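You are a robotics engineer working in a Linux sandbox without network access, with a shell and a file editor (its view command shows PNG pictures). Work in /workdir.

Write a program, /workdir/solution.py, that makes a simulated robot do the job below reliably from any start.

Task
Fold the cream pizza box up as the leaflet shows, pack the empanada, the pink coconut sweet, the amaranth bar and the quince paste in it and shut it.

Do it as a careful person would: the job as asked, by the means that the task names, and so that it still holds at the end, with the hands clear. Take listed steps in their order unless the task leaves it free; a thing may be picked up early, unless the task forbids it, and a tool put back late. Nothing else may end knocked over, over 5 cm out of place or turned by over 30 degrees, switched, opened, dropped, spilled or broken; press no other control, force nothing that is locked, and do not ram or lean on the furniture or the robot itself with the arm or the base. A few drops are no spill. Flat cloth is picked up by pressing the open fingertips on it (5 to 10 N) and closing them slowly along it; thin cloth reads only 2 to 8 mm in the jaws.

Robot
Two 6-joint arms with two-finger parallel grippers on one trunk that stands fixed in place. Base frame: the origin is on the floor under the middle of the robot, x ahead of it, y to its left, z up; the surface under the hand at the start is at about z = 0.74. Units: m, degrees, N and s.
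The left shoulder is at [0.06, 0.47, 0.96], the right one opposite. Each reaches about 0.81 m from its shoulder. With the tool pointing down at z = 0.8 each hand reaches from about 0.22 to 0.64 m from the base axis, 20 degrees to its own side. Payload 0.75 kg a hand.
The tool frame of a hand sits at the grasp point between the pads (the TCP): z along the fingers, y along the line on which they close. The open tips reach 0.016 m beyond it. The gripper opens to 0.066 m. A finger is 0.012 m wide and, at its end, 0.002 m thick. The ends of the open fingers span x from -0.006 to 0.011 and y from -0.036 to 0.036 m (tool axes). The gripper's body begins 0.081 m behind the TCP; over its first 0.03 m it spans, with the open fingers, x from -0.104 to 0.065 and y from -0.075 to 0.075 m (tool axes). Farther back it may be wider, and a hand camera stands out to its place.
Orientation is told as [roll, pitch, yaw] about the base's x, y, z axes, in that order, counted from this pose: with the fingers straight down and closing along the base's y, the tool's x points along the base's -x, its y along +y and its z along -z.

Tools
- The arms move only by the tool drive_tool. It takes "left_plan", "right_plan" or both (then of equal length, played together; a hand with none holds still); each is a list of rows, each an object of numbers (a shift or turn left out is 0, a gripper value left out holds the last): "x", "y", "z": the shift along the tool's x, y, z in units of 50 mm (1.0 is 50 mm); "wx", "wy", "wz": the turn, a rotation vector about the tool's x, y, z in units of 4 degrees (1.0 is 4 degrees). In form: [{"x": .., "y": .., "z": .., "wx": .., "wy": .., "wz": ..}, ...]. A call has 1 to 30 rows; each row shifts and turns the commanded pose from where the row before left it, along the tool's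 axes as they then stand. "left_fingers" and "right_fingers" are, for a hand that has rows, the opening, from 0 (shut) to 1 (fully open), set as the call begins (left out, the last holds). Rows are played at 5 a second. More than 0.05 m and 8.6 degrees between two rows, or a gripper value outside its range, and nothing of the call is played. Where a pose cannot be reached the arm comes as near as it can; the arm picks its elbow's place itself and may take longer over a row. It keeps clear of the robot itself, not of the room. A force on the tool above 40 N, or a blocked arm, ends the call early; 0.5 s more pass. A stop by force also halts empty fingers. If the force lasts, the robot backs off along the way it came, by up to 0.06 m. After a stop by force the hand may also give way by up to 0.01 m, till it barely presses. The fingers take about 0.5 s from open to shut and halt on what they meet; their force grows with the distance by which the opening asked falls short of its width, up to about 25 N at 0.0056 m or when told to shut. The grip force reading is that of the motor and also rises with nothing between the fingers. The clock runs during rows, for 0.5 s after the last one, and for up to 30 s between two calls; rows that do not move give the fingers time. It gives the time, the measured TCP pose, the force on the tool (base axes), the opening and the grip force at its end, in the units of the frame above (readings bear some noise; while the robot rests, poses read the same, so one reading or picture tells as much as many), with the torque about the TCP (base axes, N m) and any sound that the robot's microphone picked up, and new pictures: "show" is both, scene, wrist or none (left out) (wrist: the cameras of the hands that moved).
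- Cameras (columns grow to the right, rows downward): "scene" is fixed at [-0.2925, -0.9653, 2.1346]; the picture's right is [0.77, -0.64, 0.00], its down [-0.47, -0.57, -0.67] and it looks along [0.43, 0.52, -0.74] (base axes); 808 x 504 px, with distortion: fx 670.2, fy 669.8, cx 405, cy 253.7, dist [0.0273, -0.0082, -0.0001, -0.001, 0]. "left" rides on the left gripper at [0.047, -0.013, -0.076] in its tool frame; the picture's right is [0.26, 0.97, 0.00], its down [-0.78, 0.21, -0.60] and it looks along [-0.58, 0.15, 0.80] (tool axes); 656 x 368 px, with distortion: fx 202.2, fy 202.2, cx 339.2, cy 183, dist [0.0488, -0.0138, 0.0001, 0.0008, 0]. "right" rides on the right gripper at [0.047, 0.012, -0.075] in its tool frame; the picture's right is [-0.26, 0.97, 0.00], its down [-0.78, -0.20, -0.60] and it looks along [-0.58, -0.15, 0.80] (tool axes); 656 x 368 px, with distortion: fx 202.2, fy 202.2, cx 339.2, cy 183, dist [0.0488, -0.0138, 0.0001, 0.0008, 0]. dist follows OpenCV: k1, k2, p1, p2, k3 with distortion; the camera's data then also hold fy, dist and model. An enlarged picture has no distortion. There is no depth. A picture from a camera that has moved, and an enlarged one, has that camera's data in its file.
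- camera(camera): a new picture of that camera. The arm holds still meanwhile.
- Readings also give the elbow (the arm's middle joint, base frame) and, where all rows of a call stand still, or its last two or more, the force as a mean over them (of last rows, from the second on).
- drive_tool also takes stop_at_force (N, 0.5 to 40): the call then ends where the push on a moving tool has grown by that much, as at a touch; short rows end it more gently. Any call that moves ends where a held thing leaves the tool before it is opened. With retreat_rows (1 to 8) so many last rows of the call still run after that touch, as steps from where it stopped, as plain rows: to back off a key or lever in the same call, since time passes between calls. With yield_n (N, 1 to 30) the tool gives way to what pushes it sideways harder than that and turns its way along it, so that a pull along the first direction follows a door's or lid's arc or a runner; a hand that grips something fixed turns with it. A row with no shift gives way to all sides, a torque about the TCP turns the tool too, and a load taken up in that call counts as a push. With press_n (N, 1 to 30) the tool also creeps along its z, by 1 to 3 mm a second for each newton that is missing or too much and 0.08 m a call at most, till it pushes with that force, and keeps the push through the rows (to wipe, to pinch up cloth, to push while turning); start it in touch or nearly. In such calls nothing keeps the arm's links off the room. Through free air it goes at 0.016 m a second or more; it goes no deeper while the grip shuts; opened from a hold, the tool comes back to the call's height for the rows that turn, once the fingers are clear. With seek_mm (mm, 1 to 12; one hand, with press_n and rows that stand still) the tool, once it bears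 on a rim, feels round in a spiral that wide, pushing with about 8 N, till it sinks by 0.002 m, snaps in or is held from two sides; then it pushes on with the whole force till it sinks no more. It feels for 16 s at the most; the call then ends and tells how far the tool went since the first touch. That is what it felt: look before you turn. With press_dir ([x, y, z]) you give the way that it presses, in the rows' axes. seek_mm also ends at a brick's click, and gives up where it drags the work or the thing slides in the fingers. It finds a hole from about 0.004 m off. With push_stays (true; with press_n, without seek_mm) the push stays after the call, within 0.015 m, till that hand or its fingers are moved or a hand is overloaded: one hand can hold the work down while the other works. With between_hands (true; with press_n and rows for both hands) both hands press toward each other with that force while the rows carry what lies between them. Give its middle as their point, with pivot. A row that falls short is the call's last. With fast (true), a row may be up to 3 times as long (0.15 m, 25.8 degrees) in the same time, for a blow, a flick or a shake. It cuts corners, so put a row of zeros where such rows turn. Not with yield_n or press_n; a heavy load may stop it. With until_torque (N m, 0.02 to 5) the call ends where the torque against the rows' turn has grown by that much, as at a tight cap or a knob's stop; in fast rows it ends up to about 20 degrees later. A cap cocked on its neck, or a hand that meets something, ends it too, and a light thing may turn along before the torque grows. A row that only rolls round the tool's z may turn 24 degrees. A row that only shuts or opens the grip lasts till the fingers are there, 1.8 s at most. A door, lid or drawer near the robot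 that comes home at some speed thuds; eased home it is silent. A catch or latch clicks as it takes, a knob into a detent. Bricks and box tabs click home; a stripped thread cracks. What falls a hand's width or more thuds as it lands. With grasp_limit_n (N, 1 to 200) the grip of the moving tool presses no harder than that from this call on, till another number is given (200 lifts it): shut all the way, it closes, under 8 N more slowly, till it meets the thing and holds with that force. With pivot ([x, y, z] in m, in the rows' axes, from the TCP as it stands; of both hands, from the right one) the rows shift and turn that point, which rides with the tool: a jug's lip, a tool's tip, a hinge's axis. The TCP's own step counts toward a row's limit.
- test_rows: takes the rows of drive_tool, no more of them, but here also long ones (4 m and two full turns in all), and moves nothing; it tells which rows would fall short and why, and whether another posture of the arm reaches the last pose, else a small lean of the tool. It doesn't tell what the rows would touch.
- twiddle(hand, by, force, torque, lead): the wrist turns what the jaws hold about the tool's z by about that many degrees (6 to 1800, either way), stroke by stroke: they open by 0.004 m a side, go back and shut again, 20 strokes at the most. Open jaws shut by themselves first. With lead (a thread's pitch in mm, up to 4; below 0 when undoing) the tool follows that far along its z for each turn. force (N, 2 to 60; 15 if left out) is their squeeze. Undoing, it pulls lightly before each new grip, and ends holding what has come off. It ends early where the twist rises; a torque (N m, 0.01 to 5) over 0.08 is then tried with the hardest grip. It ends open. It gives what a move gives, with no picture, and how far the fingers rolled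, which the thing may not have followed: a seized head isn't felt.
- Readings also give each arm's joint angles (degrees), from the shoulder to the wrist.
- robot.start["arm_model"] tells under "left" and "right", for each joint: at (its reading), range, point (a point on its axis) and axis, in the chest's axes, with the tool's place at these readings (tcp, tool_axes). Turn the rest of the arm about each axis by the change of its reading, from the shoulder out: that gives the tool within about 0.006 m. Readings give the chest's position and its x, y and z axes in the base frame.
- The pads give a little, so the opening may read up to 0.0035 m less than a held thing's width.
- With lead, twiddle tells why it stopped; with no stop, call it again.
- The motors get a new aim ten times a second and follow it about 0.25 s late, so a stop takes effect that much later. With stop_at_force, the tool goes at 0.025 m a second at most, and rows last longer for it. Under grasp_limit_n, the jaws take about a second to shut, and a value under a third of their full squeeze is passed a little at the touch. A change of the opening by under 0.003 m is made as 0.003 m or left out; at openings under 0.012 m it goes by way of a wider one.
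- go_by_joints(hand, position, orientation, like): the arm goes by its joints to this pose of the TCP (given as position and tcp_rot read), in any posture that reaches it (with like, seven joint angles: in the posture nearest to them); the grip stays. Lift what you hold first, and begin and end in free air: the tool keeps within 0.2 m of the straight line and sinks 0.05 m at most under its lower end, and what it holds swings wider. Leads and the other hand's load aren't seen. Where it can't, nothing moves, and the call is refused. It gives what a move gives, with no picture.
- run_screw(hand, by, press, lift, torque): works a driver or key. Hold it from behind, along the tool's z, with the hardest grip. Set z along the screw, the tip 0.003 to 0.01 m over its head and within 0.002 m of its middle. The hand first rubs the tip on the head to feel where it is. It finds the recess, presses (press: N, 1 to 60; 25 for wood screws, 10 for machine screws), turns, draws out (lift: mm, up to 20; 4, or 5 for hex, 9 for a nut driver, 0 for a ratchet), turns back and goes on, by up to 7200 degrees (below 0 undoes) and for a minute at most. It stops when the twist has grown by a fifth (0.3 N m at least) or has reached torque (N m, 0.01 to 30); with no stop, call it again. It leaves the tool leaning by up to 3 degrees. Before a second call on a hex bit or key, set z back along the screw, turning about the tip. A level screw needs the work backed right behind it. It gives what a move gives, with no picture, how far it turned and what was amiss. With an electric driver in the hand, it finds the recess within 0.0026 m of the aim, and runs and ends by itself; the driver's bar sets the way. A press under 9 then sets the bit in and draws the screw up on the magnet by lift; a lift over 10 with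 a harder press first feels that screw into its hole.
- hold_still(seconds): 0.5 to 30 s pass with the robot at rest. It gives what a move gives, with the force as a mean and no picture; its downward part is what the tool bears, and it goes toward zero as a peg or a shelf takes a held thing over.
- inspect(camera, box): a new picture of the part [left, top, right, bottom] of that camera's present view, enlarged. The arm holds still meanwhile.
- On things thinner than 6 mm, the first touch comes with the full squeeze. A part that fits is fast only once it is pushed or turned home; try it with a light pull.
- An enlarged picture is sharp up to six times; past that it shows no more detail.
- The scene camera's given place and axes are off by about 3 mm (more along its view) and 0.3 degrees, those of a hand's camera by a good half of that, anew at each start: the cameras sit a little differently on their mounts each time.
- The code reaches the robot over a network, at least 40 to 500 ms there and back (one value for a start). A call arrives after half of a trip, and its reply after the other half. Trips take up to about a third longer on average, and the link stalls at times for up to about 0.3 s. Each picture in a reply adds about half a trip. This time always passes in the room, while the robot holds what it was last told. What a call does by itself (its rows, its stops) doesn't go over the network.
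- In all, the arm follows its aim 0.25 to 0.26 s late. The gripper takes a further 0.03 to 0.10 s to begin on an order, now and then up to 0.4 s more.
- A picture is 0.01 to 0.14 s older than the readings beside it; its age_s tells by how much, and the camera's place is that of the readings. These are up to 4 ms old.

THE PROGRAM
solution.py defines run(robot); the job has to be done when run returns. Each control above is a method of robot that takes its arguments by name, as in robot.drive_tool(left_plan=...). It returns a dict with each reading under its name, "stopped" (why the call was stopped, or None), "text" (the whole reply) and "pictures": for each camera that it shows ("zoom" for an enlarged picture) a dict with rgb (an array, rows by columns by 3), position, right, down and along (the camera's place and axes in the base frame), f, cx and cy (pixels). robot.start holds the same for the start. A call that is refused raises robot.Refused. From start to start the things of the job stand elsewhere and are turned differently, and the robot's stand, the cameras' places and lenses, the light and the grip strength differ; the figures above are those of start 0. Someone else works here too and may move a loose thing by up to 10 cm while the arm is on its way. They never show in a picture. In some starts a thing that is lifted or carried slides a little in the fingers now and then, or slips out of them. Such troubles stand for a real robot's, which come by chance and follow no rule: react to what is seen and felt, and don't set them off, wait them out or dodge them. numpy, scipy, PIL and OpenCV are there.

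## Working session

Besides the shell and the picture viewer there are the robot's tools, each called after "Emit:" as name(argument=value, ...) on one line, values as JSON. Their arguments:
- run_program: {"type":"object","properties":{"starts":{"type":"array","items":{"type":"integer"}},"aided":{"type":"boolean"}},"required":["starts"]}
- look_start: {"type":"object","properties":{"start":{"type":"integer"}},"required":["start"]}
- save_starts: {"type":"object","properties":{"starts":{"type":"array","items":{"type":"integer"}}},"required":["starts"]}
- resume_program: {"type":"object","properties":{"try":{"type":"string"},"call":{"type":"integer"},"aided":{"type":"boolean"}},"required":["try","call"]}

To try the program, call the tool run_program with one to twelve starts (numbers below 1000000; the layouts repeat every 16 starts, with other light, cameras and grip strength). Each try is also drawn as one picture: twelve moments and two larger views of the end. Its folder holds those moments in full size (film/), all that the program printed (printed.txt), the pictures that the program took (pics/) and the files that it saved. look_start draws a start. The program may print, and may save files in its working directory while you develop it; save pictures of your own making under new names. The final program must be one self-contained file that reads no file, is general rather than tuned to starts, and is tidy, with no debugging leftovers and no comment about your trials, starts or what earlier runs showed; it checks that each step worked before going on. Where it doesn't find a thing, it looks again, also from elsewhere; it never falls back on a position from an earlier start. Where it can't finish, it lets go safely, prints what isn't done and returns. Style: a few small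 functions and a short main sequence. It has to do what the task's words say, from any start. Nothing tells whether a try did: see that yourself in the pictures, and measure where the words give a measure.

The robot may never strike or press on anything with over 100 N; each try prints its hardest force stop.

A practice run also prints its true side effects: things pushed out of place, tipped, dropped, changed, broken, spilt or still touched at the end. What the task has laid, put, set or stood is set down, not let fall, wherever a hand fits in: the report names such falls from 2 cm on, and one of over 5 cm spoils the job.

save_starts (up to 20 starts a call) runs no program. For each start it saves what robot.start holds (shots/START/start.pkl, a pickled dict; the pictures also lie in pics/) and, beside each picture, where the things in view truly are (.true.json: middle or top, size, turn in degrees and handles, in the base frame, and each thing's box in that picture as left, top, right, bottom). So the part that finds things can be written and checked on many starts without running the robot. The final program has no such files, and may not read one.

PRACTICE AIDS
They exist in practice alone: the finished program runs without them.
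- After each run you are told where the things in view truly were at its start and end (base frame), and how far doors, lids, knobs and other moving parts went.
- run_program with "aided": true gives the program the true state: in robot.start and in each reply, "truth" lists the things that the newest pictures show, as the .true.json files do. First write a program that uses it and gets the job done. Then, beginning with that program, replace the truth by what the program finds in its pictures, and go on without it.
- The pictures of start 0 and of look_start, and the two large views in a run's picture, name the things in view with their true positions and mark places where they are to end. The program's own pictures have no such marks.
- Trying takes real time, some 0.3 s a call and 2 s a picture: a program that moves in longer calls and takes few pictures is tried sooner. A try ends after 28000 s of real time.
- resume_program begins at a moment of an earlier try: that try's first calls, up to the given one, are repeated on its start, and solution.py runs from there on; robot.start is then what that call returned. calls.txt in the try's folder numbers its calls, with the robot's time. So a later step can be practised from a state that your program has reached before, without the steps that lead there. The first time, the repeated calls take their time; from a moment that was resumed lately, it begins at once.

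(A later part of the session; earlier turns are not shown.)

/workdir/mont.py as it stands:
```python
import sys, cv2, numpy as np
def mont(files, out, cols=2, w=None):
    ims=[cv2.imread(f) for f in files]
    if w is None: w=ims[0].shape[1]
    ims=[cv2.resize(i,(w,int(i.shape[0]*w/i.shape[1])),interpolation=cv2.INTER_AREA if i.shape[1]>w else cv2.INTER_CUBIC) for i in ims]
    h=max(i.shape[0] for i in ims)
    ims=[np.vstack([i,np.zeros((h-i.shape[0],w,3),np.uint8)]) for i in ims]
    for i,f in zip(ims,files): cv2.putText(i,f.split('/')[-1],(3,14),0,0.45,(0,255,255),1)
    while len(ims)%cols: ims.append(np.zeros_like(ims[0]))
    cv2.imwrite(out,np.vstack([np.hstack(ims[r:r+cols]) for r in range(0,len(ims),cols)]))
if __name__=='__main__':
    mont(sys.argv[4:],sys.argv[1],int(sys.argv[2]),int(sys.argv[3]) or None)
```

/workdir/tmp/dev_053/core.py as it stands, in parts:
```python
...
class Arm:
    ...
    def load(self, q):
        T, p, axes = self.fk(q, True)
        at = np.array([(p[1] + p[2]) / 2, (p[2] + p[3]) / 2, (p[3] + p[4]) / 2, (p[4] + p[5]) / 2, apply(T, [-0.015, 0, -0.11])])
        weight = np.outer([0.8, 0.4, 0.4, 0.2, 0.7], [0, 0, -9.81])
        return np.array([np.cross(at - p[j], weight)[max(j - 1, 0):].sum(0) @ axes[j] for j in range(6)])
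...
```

```bash
cd /workdir && cat tmp/cal.py tmp/an5.py tmp/an8.py; cat dev/e1.py | head -50; ls runs/004_start1 runs/004_start1/pics | head -20; python3 - <<'E'
import pickle
s=pickle.load(open('shots/1/start.pkl','rb'))
for k,c in s['pictures'].items(): print(k,{a:(b.shape if a=='rgb' else b) for a,b in c.items()})
E
```

```text
import pickle,numpy as np
from scipy.optimize import least_squares
exec(open('dev/core.py').read())
res=pickle.load(open('tmp/fits.pkl','rb')); out={}
for run,s,dB in (('004_start1',1,-0.35),('005_start4',4,0.2)):
  st=pickle.load(open(f'shots/{s}/start.pkl','rb'))
  c=np.array([0.428,0.063,0.74]) if s==1 else np.array([0.463,0.035,0.74])
  F=pose(c,turn(Z,dB))@pose(-c)
  for h in ('left','right'):
    a=Arm(None,h,st); D=[]
    for hh,T0,T,n,e,H,r,cmd in res[run]:
        a.read(r)
        if hh==h and n>130 and e<0.3: D.append((a.q,T0,F@T,H))
    S=np.array([1e-3,1e-3,1e-3,.01745,.01745,.01745]); sh=pose(a.pts[1])
    def resid(x):
        o=[]
        for q,T0,T,H in D:
            M=sh@twist(x[6:12]*S)@inv(sh)@a.fk(q+np.radians(x[:6]))@inv(a.fk(q))@T0@twist(x[12:]*S); E=inv(T)@M
            o.append(np.linalg.solve(np.linalg.cholesky(np.linalg.inv(H)*4+np.diag([2e-4]*3+[1e-3]*3)**2),np.r_[E[:3,3],logrot(E[:3,:3])]))
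        return np.r_[np.concatenate(o),x[:6]/3,x[6:12]/[4,4,4,.3,.3,.3],x[12:]/[1.5,1.5,1.5,.2,.2,.2]]
    r=least_squares(resid,np.zeros(18),loss='soft_l1'); x=r.x; print(s,h,len(D),'%.0f'%r.cost,x.round(2))
    out[s,h]=(np.radians(x[:6]).tolist(),(sh@twist(x[6:12]*S)@inv(sh)).tolist())
open('dev/cal.py','w').write('CAL='+repr(out)+'\n')
exec(open('dev/flatfit.py').read())
np.set_printoptions(precision=2)
from scipy.optimize import least_squares
st=pickle.load(open('shots/1/start.pkl','rb'))
res=pickle.load(open('tmp/fits.pkl','rb'))
def grav(ch,q):
    T,pts,axes=ch.fk(q,True)
    ms=[(0.8,(pts[1]+pts[2])/2,1),(0.4,(pts[2]+pts[3])/2,2),(0.4,(pts[3]+pts[4])/2,3),(0.2,(pts[4]+pts[5])/2,4),(0.7,(T@[-0.015,0,-0.11,1])[:3],5)]
    return np.array([sum(m*np.cross(c-pts[j],[0,0,-9.81])@axes[j] for m,c,l in ms if l>=j) for j in range(6)])
for run in res:
  for h in ('left','right'):
    ch=Chain(st['arm_model'][h],np.array([0,0,0.96]))
    D=[];qp=None
    for hh,T0,T,n,e,H,r,cmd in res[run]:
        Tt=pose(r[h+'_position'],rpy(r[h+'_tcp_rot'])); q=ch.ik(Tt,np.radians(r[h+'_joint angles'])[ch.use])
        sg=np.sign(q-qp) if qp is not None else np.zeros(6); qp=q
        if hh==h and n>130 and e<0.3: D.append((q,T0,T,H,grav(ch,q),sg,Tt))
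    X=np.linalg.inv(D[0][6])@D[0][1]
    for mode in ['off','off+g']:
        def resid(x,raw=False):
            out=[]
            for q,T0,T,H,g,sg,Tt in D:
                dq=x[:6]+x[6:12]*g*('+g' in mode)+x[12:18]*np.tanh(g/0.05)*('+sg' in mode)+x[18:24]*sg*('dir' in mode)
                M=twist(x[24:30]*[1e-3,1e-3,1e-3,.01745,.01745,.01745])@ch.fk(q+np.radians(dq))@np.linalg.inv(ch.fk(q))@T0@twist(x[30:36]*[1e-3,1e-3,1e-3,.01745,.01745,.01745])
                E=np.linalg.inv(T)@M; e=np.r_[E[:3,3],logrot(E[:3,:3])]
                if raw:
                    P=np.linalg.inv(X)[:,3]; out.append(np.r_[(M@P-T@P)[:3]*1000,np.degrees(e[3:])])
                else: out.append(np.linalg.solve(np.linalg.cholesky(np.linalg.inv(H)*4+np.diag([2e-4]*3+[1e-3]*3)**2),e))
            return np.array(out) if raw else np.r_[np.concatenate(out),x[:24]/3,x[24:30]/[1,1,.3,.05,.05,.3],x[30:36]/[2,2,2,.2,.2,.2]]
        s=least_squares(resid,np.zeros(36),loss='soft_l1'); x=s.x
        print(run,h,mode,len(D),'cost %.0f'%s.cost,'mad',np.median(np.abs(resid(x,True)),0))
        if mode in('off+g','off+g+sg+dir'): print('    off',x[:6],'g',x[6:12],'\n    sg',x[12:18],'dir',x[18:24],'\n    base',x[24:30],'cam',x[30:])
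exec(open('dev/flatfit.py').read())
out=pickle.load(open('runs/006_start3/log.pkl','rb'))
ims=[]
for k,(p,r,c) in enumerate(out):
    T=pose(p,rpy(r)); C=campose(c); d=T[:3,:3].T@(C[:3,3]-T[:3,3]); ax=1 if abs(d[0])>abs(d[1]) else 0
    s=6 if k%2==0 else 2.6
    A,Z=np.meshgrid((np.arange(760)-380)/s/1000,(np.arange(560)-560)/s/1000+0.03)
    P=np.zeros(A.shape+(3,)); P[...,ax]=A; P[...,2]=Z
    q=project(c,C,P@T[:3,:3].T+T[:3,3]).astype(np.float32)
    im=cv2.remap((255*(c['rgb']/255.)**0.55).astype(np.uint8),q[...,0],q[...,1],cv2.INTER_CUBIC)[:,:,::-1].copy()
    st=10 if k%2==0 else 20
    for a in range(-140,150,st):
        x=int(380+a*s); cv2.line(im,(x,545),(x,560),(255,0,0)); cv2.putText(im,str(a),(x-10,540),0,0.35,(255,0,0))
    for z in range(-180,30,st):
        y=int(560+(z-30)*s); cv2.line(im,(0,y),(12,y),(255,0,0)); cv2.putText(im,str(z),(14,y+3),0,0.35,(255,0,0))
    cv2.putText(im,'xy'[ax],(700,20),0,0.7,(255,0,0),2)
    ims.append(im)
print(len(ims))
cv2.imwrite('tmp/a.png',np.vstack([np.hstack(ims[i:i+2]) for i in range(0,min(6,len(ims)),2)]))
TIP=np.array([0.003,0,0.016])
def run(robot):
    global START; START=robot.start
    rig=Rig(robot); L,R=rig.arms
    for a in rig.arms: a.offsets,a.base=map(np.array,CAL[1,a.hand])
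    B=true_box(robot.start)
    def at(p,Rm,y=0):
        Rm=B[:3,:3]@Rm; return pose(apply(B,np.array(p)*MM)-Rm@(TIP+[0,y*MM,0]),Rm)
    def show(tag,a=L):
        T=inv(true_box(rig.reply))@a.T; w=a.width/2
        log(tag,'A',apply(T,TIP+[0,w,0])/MM,'B',apply(T,TIP-[0,w,0])/MM,'w %.1f sq %.1f'%(a.width/MM,a.squeeze),'Fz',a.force[2],tstr(rig.reply))
    R0=turn(Z,-90)@DOWN   # tool y along +u
    rig.jump(R,pose([0.3,-0.3,0.95],DOWN))
    rig.jump(L,at([-100,20,120],R0))
    robot.camera(camera='scene')
    Rr=lambda phi: turn(Y,phi)@R0
    P={L:-Z*12}
    A=[-77,10,3]; U=[-77,10,15]
    rig.move({L:at(U,Rr(-3.3),29)},grip={L:0.058},grasp_limit_n=200)
    rig.move({L:at(A,Rr(-3.3),29)},step=0.004)
    rig.move({L:at(A,Rr(-3.3),29)},push=P);show('press')
    rig.move({L:at(A,Rr(-3.3),27)},push=P,grip={L:0.03},grasp_limit_n=10,rest=2);show('close')
    for phi in (10,20,30,38,45):
        rig.move({L:at(A,Rr(phi),L.width/2/MM)},push=P,rate=3);show('roll %d'%phi)
        if L.width<0.04: break
    zoom_at(rig,apply(B,[-0.1,0.02,0.02]),0.09)
    for k in range(2):
        rig.move({L:at([-75,10,6],Rr(phi),30)},grip={L:0.06},rest=1);show('open')
        B=true_box(rig.reply)
        rig.move({L:at([-76,10,6],Rr(0),30)});show('back')
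        rig.move({L:at(A,Rr(0),30)},push=P);show('press')
        for w in (50,40,30,20,10,0):
            if w>L.width/MM: continue
            rig.move({L:at(A,Rr(0),w/2+1.5)},push=P,grip={L:w*MM},rest=1);show('close %d'%w)
            if L.width>(w+4)*MM: break
        if L.width<0.01: break
        for phi in (15,30):
            rig.move({L:at(A,Rr(phi),L.width/2/MM)},push=P,rate=3,grip={L:0});show('roll %d'%phi)
    zoom_at(rig,apply(B,[-0.1,0.02,0.02]),0.09)
    A=[-79.5,10,3]
    for phi in (0,10,20,30):
        rig.move({L:at(A,Rr(phi),1.5)},push={L:-Z*5},rate=3,grip={L:0},rest=2);show('tilt %d'%phi)
        rig.move({L:at([-81.5,10,8],Rr(phi/2-10),0)},grip={L:0.03},rest=2);show('open')
        rig.take(robot.hold_still(seconds=4)); show('wait')
        B=true_box(rig.reply)
    rig.move({L:at([-81.5,10,80],Rr(0),0)});show('up')
    for i in range(3): rig.take(robot.hold_still(seconds=20)); show('wait')
    zoom_at(rig,apply(B,[-0.1,0.02,0.02]),0.09)
runs/004_start1:
calls.txt
film
film.png
log.pkl
pics
printed.txt
solution.py

runs/004_start1/pics:
000_left.json
000_left.png
000_right.json
000_right.png
000_scene.json
000_scene.png
005_left.json
005_left.png
007_left.json
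007_left.png
scene {'position': array([0.0385, 1.0373, 1.5188]), 'right': array([-0.9356, -0.3531,  0.    ]), 'down': array([-0.188 ,  0.498 , -0.8465]), 'along': array([ 0.2989, -0.792 , -0.5323]), 'f': 670.2, 'cx': 405.0, 'cy': 253.7, 'fy': 669.8, 'dist': array([ 0.0273, -0.0082, -0.0001, -0.001 ,  0.    ]), 'model': 'radial', 'age_s': 0.02, 'rgb': (504, 808, 3)}
right {'position': array([ 0.3314, -0.3073,  1.0526]), 'right': array([ 0.2547,  0.9669, -0.0078]), 'down': array([ 0.7811, -0.2009,  0.5912]), 'along': array([ 0.5701, -0.1567, -0.8065]), 'f': 202.2, 'cx': 339.2, 'cy': 183.0, 'fy': 202.2, 'dist': array([ 0.0488, -0.0138,  0.0001,  0.0008,  0.    ]), 'model': 'radial', 'age_s': 0.04, 'rgb': (368, 656, 3)}
left {'position': array([0.3064, 0.0247, 1.0593]), 'right': array([-0.2545,  0.967 ,  0.0139]), 'down': array([0.7819, 0.1974, 0.5913]), 'along': array([ 0.569 ,  0.1613, -0.8063]), 'f': 202.2, 'cx': 339.2, 'cy': 183.0, 'fy': 202.2, 'dist': array([ 0.0488, -0.0138,  0.0001,  0.0008,  0.    ]), 'model': 'radial', 'age_s': 0.039, 'rgb': (368, 656, 3)}
```

```bash
cd /workdir && python3 mont.py tmp/m.png 4 404 $(for i in $(seq 0 15); do ls shots/$i/pics/*scene.png 2>/dev/null || ls shots/$i/*scene.png; done) && echo ok; cat shots/1/pics/*scene.true.json | python3 -c "
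import json,sys
d=json.load(sys.stdin)
d=d if isinstance(d,list) else d.get('things',d)
for t in d[:40]:
    if t['name'] in('empanada','pink coconut sweet','amaranth bar','quince paste','sweets board','cream pizza box inside','cream pizza box','cream pizza box lid'): print(t)
"
```

```text
ok
{'name': 'cream pizza box', 'centre': [0.428, 0.063, 0.741], 'size': [0.163, 0.173, 0.003], 'yaw': 1.0, 'tilt': 0, 'foot_top_z': [0.74, 0.743], 'box': [337, 271, 448, 340]}
{'name': 'empanada', 'centre': [0.444, -0.359, 0.759], 'size': [0.079, 0.037, 0.02], 'yaw': -163.0, 'tilt': 0, 'foot_top_z': [0.749, 0.769], 'box': [437, 193, 468, 206]}
{'name': 'cream pizza box inside', 'top': [0.428, 0.065, 0.743], 'size': [0.136, 0.136], 'yaw': 1.0}
{'name': 'pink coconut sweet', 'centre': [0.413, -0.279, 0.759], 'size': [0.046, 0.046, 0.021], 'yaw': 107.0, 'tilt': 0, 'foot_top_z': [0.749, 0.77], 'box': [444, 210, 464, 225]}
{'name': 'amaranth bar', 'centre': [0.512, -0.249, 0.758], 'size': [0.07, 0.036, 0.019], 'yaw': -167.0, 'tilt': 0, 'foot_top_z': [0.749, 0.768], 'box': [394, 207, 425, 223]}
{'name': 'quince paste', 'centre': [0.542, -0.328, 0.758], 'size': [0.05, 0.036, 0.019], 'yaw': -159.0, 'tilt': 0, 'foot_top_z': [0.749, 0.768], 'box': [399, 192, 419, 205]}
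{'name': 'sweets board', 'centre': [0.478, -0.303, 0.744], 'size': [0.17, 0.2, 0.009], 'yaw': 107.0, 'tilt': 0, 'foot_top_z': [0.74, 0.749], 'box': [386, 194, 473, 234]}
```

```bash
cd /workdir && ls . dev tmp runs | head -200
```

```text
.:
__pycache__
at.sh
dev
dry.py
geo.py
lg.sh
mk.sh
mont.py
pics
rect.py
runs
shots
solution.py
start0
tmp

dev:
aid.py
cal.py
core.py
e1.py
e2.py
e3.py
e4.py
e5.py
e6.py
e7.py
flatfit.py
fold.py
kin.py
lib0.py

runs:
002_start3
003_start1
004_start1
004_start17
005_start4
006_start3
007_start1
008_start1
009_start1
010_start1
011_start1
012_start1
013_start1
014_start1
015_start1
016_start1
017_start1
018_start1
019_start1
020_start1
021_start1
022_start1
023_start1
024_start1
025_start1
026_start1
027_start1
028_start1
029_start1
030_start1
031_start1
032_start1
033_start1
034_start1
035_start1
036_start1
037_start1
038_start1
039_start1
040_start1
041_start1
042_start1
043_start1
044_start1
045_start1
046_start1
047_start1
048_start1
049_start1
050_start1
051_start1
052_start1
053_start1

tmp:
a.png
an1.py
an2.py
an3.py
an4.py
an5.py
an6.py
an7.py
an8.py
b.png
cal.py
dev_053
e4.bak
fits.pkl
flat.png
log.txt
m.png
marks
scenes0.png
scenes1.png
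scenes2.png
scenes3.png
srch.py
top.py
top_a.png
top_b.png
```

```bash
cd /workdir && cat dev/core.py dev/aid.py dev/cal.py
```

```text
import json, pickle, re, time
import cv2
import numpy as np
from scipy.spatial.transform import Rotation as Rot
np.set_printoptions(precision=1, suppress=True, linewidth=200)
MM = 0.001
DOWN = np.diag([-1.0, 1.0, -1.0])
X, Y, Z = np.eye(3)
TIP = np.array([0.003, 0, 0.016])
LOG = open('log.txt', 'a')
def log(*a): print(*a, file=LOG, flush=True)

def pose(p=(0, 0, 0), R=np.eye(3)):
    T = np.eye(4); T[:3, :3] = R; T[:3, 3] = p
    return T
def rotvec(v): return cv2.Rodrigues(np.asarray(v, float))[0]
def turn(axis, degrees): return rotvec(np.asarray(axis, float) * np.radians(degrees))
def logrot(R): return Rot.from_matrix(R).as_rotvec()
def twist(x): return pose(x[:3], rotvec(x[3:]))
def rpy(r): return Rot.from_euler('xyz', r, degrees=True).as_matrix() @ DOWN
def to_rpy(R): return Rot.from_matrix(R @ DOWN).as_euler('xyz', degrees=True)
def inv(T): return pose(-T[:3, :3].T @ T[:3, 3], T[:3, :3].T)
def apply(T, P): return np.asarray(P) @ T[:3, :3].T + T[:3, 3]
def blend(A, B, s):
    return pose(A[:3, 3] + s * (B[:3, 3] - A[:3, 3]), rotvec(s * logrot(B[:3, :3] @ A[:3, :3].T)) @ A[:3, :3])
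def gap(A, B): return np.linalg.norm(A[:3, 3] - B[:3, 3]), np.degrees(np.linalg.norm(logrot(A[:3, :3].T @ B[:3, :3])))

BAND = np.radians([0.14, 0.47, 0.47, 0.14, 0.24, 0.15])
BAND_PER_LOAD = np.radians([0, 0.085, 0, 0, 0, 0])
SAG_PER_LOAD = np.radians([0, -0.17, -0.05, -0.3, -0.1, 0])
SAG = np.radians([0, -0.1, -0.1, 0, 0, 0])
GIVE = np.radians([0.6, 0.23, 0.25, 1.5, 1.0, 1.5])

class Arm:
    def __init__(self, robot, hand, start):
        self.hand = hand
        model = start['arm_model'][hand]
        chest = np.array(start['chest position'])
        self.use = use = [i for i, (lo, hi) in enumerate(model['range']) if hi > lo]
        self.q0 = np.radians([model['at'][i] for i in use])
        self.lo, self.hi = np.radians([model['range'][i] for i in use]).T
        self.pts = np.array([model['point'][i] for i in use]) + chest
        self.axes = np.array([model['axis'][i] for i in use])
        self.axes /= np.linalg.norm(self.axes, axis=1)[:, None]
        self.T0 = pose(np.array(model['tcp']) + chest, Rot.from_matrix(np.array(model['tool_axes']).T).as_matrix())
        self.offsets, self.base, self.mount = np.zeros(6), np.eye(4), np.eye(4)
        self.way, self.trim, self.lost = np.zeros(6), np.zeros(6), False
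        self.read(start)
        self.aim, self.cmd = self.q, self.fk(self.q)
    def fk(self, q, full=False):
        T = np.eye(4); pts = []; axes = []
        for p, a, d in zip(self.pts, self.axes, q - self.q0):
            pts.append(apply(T, p)); axes.append(T[:3, :3] @ a)
            R = rotvec(a * d)
            T = T @ pose(p - R @ p, R)
        T = T @ self.T0
        return (T, np.array(pts), np.array(axes)) if full else T
    def jac(self, q):
        T, pts, axes = self.fk(q, True)
        return T, np.vstack([np.cross(axes, T[:3, 3] - pts).T, axes.T])
    def ik(self, T, q):
        for _ in range(40):
            Tq, J = self.jac(q)
            e = np.r_[T[:3, 3] - Tq[:3, 3], logrot(T[:3, :3] @ Tq[:3, :3].T)]
            if np.abs(e).max() < 1e-6: break
            d = np.linalg.solve(J.T @ J + 1e-6 * np.eye(6), J.T @ e)
            q = np.clip(q + d * min(1, 0.3 / np.abs(d).max()), self.lo, self.hi)
        return q
    def home(self, T):
        """Joint angles near the usual elbow-up posture for a pose that points down."""
        d, s = T[:2, 3] - self.pts[1][:2], 1 if self.hand == 'right' else -1
        bearing, yaw = np.arctan2(d[1], d[0]), np.arctan2(-T[1, 0], -T[0, 0])
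        return np.array([s * bearing, 0.5, 1.2, 0, 1.4, (s * (bearing - yaw) + np.pi) % (2 * np.pi) - np.pi])
    def true(self, q): return self.base @ self.fk(q + self.offsets)
    def joints(self, T, q): return self.ik(inv(self.base) @ T, q + self.offsets) - self.offsets
    @property
    def T(self): return self.true(self.q)
    def read(self, r):
        h = self.hand
        self.q = self.ik(pose(r[h + '_position'], rpy(r[h + '_tcp_rot'])), np.radians(r[h + '_joint angles'])[self.use])
        self.width, self.squeeze, self.force = r[h + '_grip_width'], r[h + '_grasp_force'], np.array(r[h + '_ft_force'])
    def load(self, q):
        T, p, axes = self.fk(q, True)
        at = np.array([(p[1] + p[2]) / 2, (p[2] + p[3]) / 2, (p[3] + p[4]) / 2, (p[4] + p[5]) / 2, apply(T, [-0.015, 0, -0.11])])
        weight = np.outer([0.8, 0.4, 0.4, 0.2, 0.7], [0, 0, -9.81])
        return np.array([np.cross(at - p[j], weight)[max(j - 1, 0):].sum(0) @ axes[j] for j in range(6)])
    def row(self, q, push=None):
        self.way = np.clip(self.way + (q - self.aim) / np.radians(0.06), -1, 1)
        self.aim = q
        g = self.load(q)
        lead = self.way * (BAND + BAND_PER_LOAD * np.abs(g))
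        if push is not None:
            J = self.jac(q)[1]
            felt = np.linalg.lstsq(J.T, lead / GIVE, rcond=None)[0][2]
            lead = lead + GIVE * (J[:3].T @ (push - 0.6 * felt * Z))
        T = self.fk(q + lead + SAG + SAG_PER_LOAD * g + self.trim)
        T = blend(self.cmd, T, min(1, *np.array([0.048, 8.3]) / np.maximum(gap(self.cmd, T), 1e-9)))
        D = inv(self.cmd) @ T
        self.cmd = T
        return dict(zip(('x', 'y', 'z', 'wx', 'wy', 'wz'), np.r_[D[:3, 3] / 0.05, np.degrees(logrot(D[:3, :3])) / 4].tolist()))

class Rig:
    def __init__(self, robot, start=None):
        self.robot = robot
        self.L, self.R = self.arms = [Arm(robot, h, start or robot.start) for h in ('left', 'right')]
        self.reply, self.start = robot.start, start or robot.start
    def take(self, r):
        self.reply = r
        for a in self.arms: a.read(r)
        if r['stopped']:
            log('STOPPED', r['stopped'][:90])
        return r
    def command(self, arm, T, q):
        """Set the commanded pose outright."""
        like = np.zeros(7); like[arm.use] = np.degrees(q)
        for _ in range(4):
            r = self.take(self.robot.go_by_joints(hand=arm.hand, position=T[:3, 3].tolist(), orientation=to_rpy(T[:3, :3]).tolist(), like=like.tolist()))
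            if 'left the tool' not in (r['stopped'] or ''): break
        return r
    def jump(self, arm, T):
        q = arm.joints(T, arm.q); arm.cmd = arm.fk(q); arm.aim = q; arm.way = np.zeros(6); arm.lost = False
        self.command(arm, arm.cmd, q)
    def move(self, paths, step=0.025, rate=6, grip={}, push={}, rest=0, **kw):
        """paths: arm -> list of true poses (equal lengths), passed one after the other."""
        (a, path), = paths.items()
        last, rows, cmds = a.true(a.aim), [], []
        for goal in path if isinstance(path, list) else [path]:
            n = max(1, int(np.ceil(max(np.array(gap(last, goal)) / [step, rate]) - 1e-6)))
            for i in range(n):
                T = blend(last, goal, (i + 1) / n)
                q = a.joints(T, a.aim)
                if gap(a.true(q), T)[0] > 1e-3: raise RuntimeError(f'{a.hand} out of reach {T[:3,3]*1000} {np.degrees(q)}')
                rows.append(a.row(q, push.get(a))); cmds.append(a.cmd)
            last = goal
        rows += [{}] * rest; cmds += [a.cmd] * rest
        if a in grip: kw[a.hand + '_fingers'] = float(np.clip(grip[a] / 0.066, 0, 1))
        while rows:
            r = self.take(self.robot.drive_tool(**{a.hand + '_plan': rows[:30]}, **kw))
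            done = 30
            if r['stopped'] and 'left the tool' in r['stopped']:
                done = min(int(re.search(r'row (\d+)', r['stopped'])[1]) if 'row' in r['stopped'] else 30, len(rows))
                r = self.command(a, cmds[done - 1], a.q)
            elif r['stopped']:
                a.aim, a.cmd, a.lost = a.q, a.fk(a.q), True
                break
            rows, cmds = rows[done:], cmds[done:]
            if 'heard' in r['text'] or 'sound' in r['text']: log('SOUND',[l for l in r['text'].split('\n') if 'heard' in l or 'sound' in l])
            if 'short' in r['text']: raise RuntimeError([l[:400] for l in r['text'].split('\n') if 'short' in l])
        return r
import os
SHORT={'left side':'SL','right side':'SR','left front ear':'FL','right front ear':'FR','left back ear':'BL','right back ear':'BR','front wall':'FW','wall top':'WT','inner wall':'IW','back wall':'BW','lid':'LID','left lid wing':'WL','right lid wing':'WR','lid flap':'LF'}
def truth(r): return {t['name']:t for t in r.get('truth',[])}
SEEN={}
def tstr(r,every=False):
    T=truth(r); s=''
    b=T.get('cream pizza box')
    if b: s+='box(%d,%d,%d|%d t%d) '%(*np.round(np.array(b['centre'])*1000),b['yaw'],b['tilt'])
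    for n,k in SHORT.items():
        t=T.get('cream pizza box '+n)
        if t and (abs(t['now']-SEEN.get(k,0))>1.5 or every): s+='%s%d '%(k,round(t['now'])); SEEN[k]=t['now']
    return s
def true_box(r):
    T=truth(r); b=T['cream pizza box']; c=np.array(b['centre'][:2]); yaw=np.radians(b['yaw'])
    piv={'left side':(-81.5,0),'right side':(81.5,0),'front wall':(0,-86.5),'back wall':(0,86.7)}
    A=[(0,0),(0,1.8)];Bp=[c,T['cream pizza box inside']['top'][:2]] if 'cream pizza box inside' in T else [c,c]
    for n,p in piv.items():
        if 'cream pizza box '+n in T: A.append(p);Bp.append(T['cream pizza box '+n]['pivot'][:2])
    A=np.array(A)/1000;Bp=np.array(Bp); a=A-A.mean(0);bb=Bp-Bp.mean(0)
    y2=np.arctan2((a[:,0]*bb[:,1]-a[:,1]*bb[:,0]).sum(),(a*bb).sum()) if len(A)>3 else yaw
    yaw=np.clip(y2,yaw-0.0087,yaw+0.0087); R=rotvec([0,0,yaw])
    return pose(np.r_[Bp.mean(0)-R[:2,:2]@A.mean(0),0.74],R)
def zoom_at(rig,p,half=0.15):
    if DRY: return
    c=rig.start['pictures']['scene']; v=np.array(p)-c['position']; z=v@c['along']
    u=c['cx']+c['f']*(v@c['right'])/z; w=c['cy']+c['f']*(v@c['down'])/z; h=c['f']*half/z
    return rig.robot.inspect(camera='scene',box=[int(max(0,u-h*1.6)),int(max(0,w-h)),int(min(808,u+h*1.6)),int(min(504,w+h))])
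DRY=False
def mark(rig,name,**more):
    if DRY: return
    t=rig.take(rig.robot.hold_still(seconds=0.5))['time']
    log('MARK',name,t,tstr(rig.reply,True))
    pickle.dump(dict(name=name,arms=[a.__dict__ for a in rig.arms],start=rig.start,more=more),open('/workdir/tmp/marks/%.1f_%.4f.pkl'%(t,rig.reply['left_position'][0]),'wb'))
def resumed(robot):
    s=robot.start
    if s['time']==0: return Rig(robot),None,{}
    off=lambda f: abs(float(f.split('_')[0])-s['time'])+1000*abs(float(f.split('_')[1][:-4])-s['left_position'][0])
    f=min(os.listdir('/workdir/tmp/marks'),key=off); assert off(f)<1.5,f
    m=pickle.load(open('/workdir/tmp/marks/'+f,'rb'))
    rig=Rig(robot,m['start'])
    for a,d in zip(rig.arms,m['arms']): a.__dict__.update(d)
    tstr(s,True)
    return rig,m['name'],m['more']
def show(rig,tag,arm=None,H=None):
    if DRY: return
    s=''
    if arm is not None:
        T=inv(H)@arm.T; w=arm.width/2
        s='tips %s %s w%.1f sq%.0f F%s'%(apply(T,TIP+[0,w,0])/MM,apply(T,TIP-[0,w,0])/MM,arm.width/MM,arm.squeeze,np.round(arm.force).astype(int))
    log(tag,s,tstr(rig.reply))
CAL={(1, 'left'): ([0.009083871593972366, 0.003628461105524203, 0.004912411365220552, -0.03471140981618252, 0.0030570085588597037, -0.01541906881832119], [[0.9999767580003673, 7.636320575642343e-05, -0.006817450237124572, 0.0071103036423883215], [-9.729033323819988e-05, 0.9999952847629984, -0.0030693625333066475, -0.0011747843579498762], [0.006817183704868285, 0.00306995446718918, 0.9999720503023589, -0.0011878384802597175], [0.0, 0.0, 0.0, 1.0]]), (1, 'right'): ([-0.019457788267359617, 0.0045143756335115845, -0.0033179780740790962, 0.06254334723225664, 0.04248094354518099, -0.008008173704398385], [[0.9999999663433004, 0.00018278519840920904, 0.00018412759030187088, 0.00890220816727303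], [-0.0001815289549530967, 0.9999768649838514, -0.006799745900160341, 0.00078939201102185], [-0.00018536622341058827, 0.00679971224681429, 0.9999768645087364, 0.004368319523781139], [0.0, 0.0, 0.0, 1.0]]), (4, 'left'): ([0.0005168458444195339, 0.0013651959458459016, -0.002670582782506575, -0.004811440787563558, 0.011378229076430877, 0.05161228490052584], [[0.9999990698028758, 5.089564828173395e-06, 0.0013639528875713566, 0.0004214874281738487], [-5.333655260722725e-06, 0.9999999839734134, 0.00017895453354570574, -0.0023440120093953243], [-0.0013639519549111475, -0.00017896164193720724, 0.9999990538034501, 0.0008417014864585681], [0.0, 0.0, 0.0, 1.0]]), (4, 'right'): ([0.011382443039385267, 0.006546212631769848, -0.006250698346313675, -0.040589493060101595, 0.03218384947967512, -0.03252214168773621], [[0.9999996529715686, -0.00011202272853722552, 0.0008255347665375716, 0.005253455616429446], [0.00011021742475780752, 0.999997603421378, 0.002186550621379366, -0.001121866360158763], [-0.0008257777314452871, -0.0021864588742681193, 0.9999972687406349, 0.0005919482307231716], [0.0, 0.0, 0.0, 1.0]])}
```

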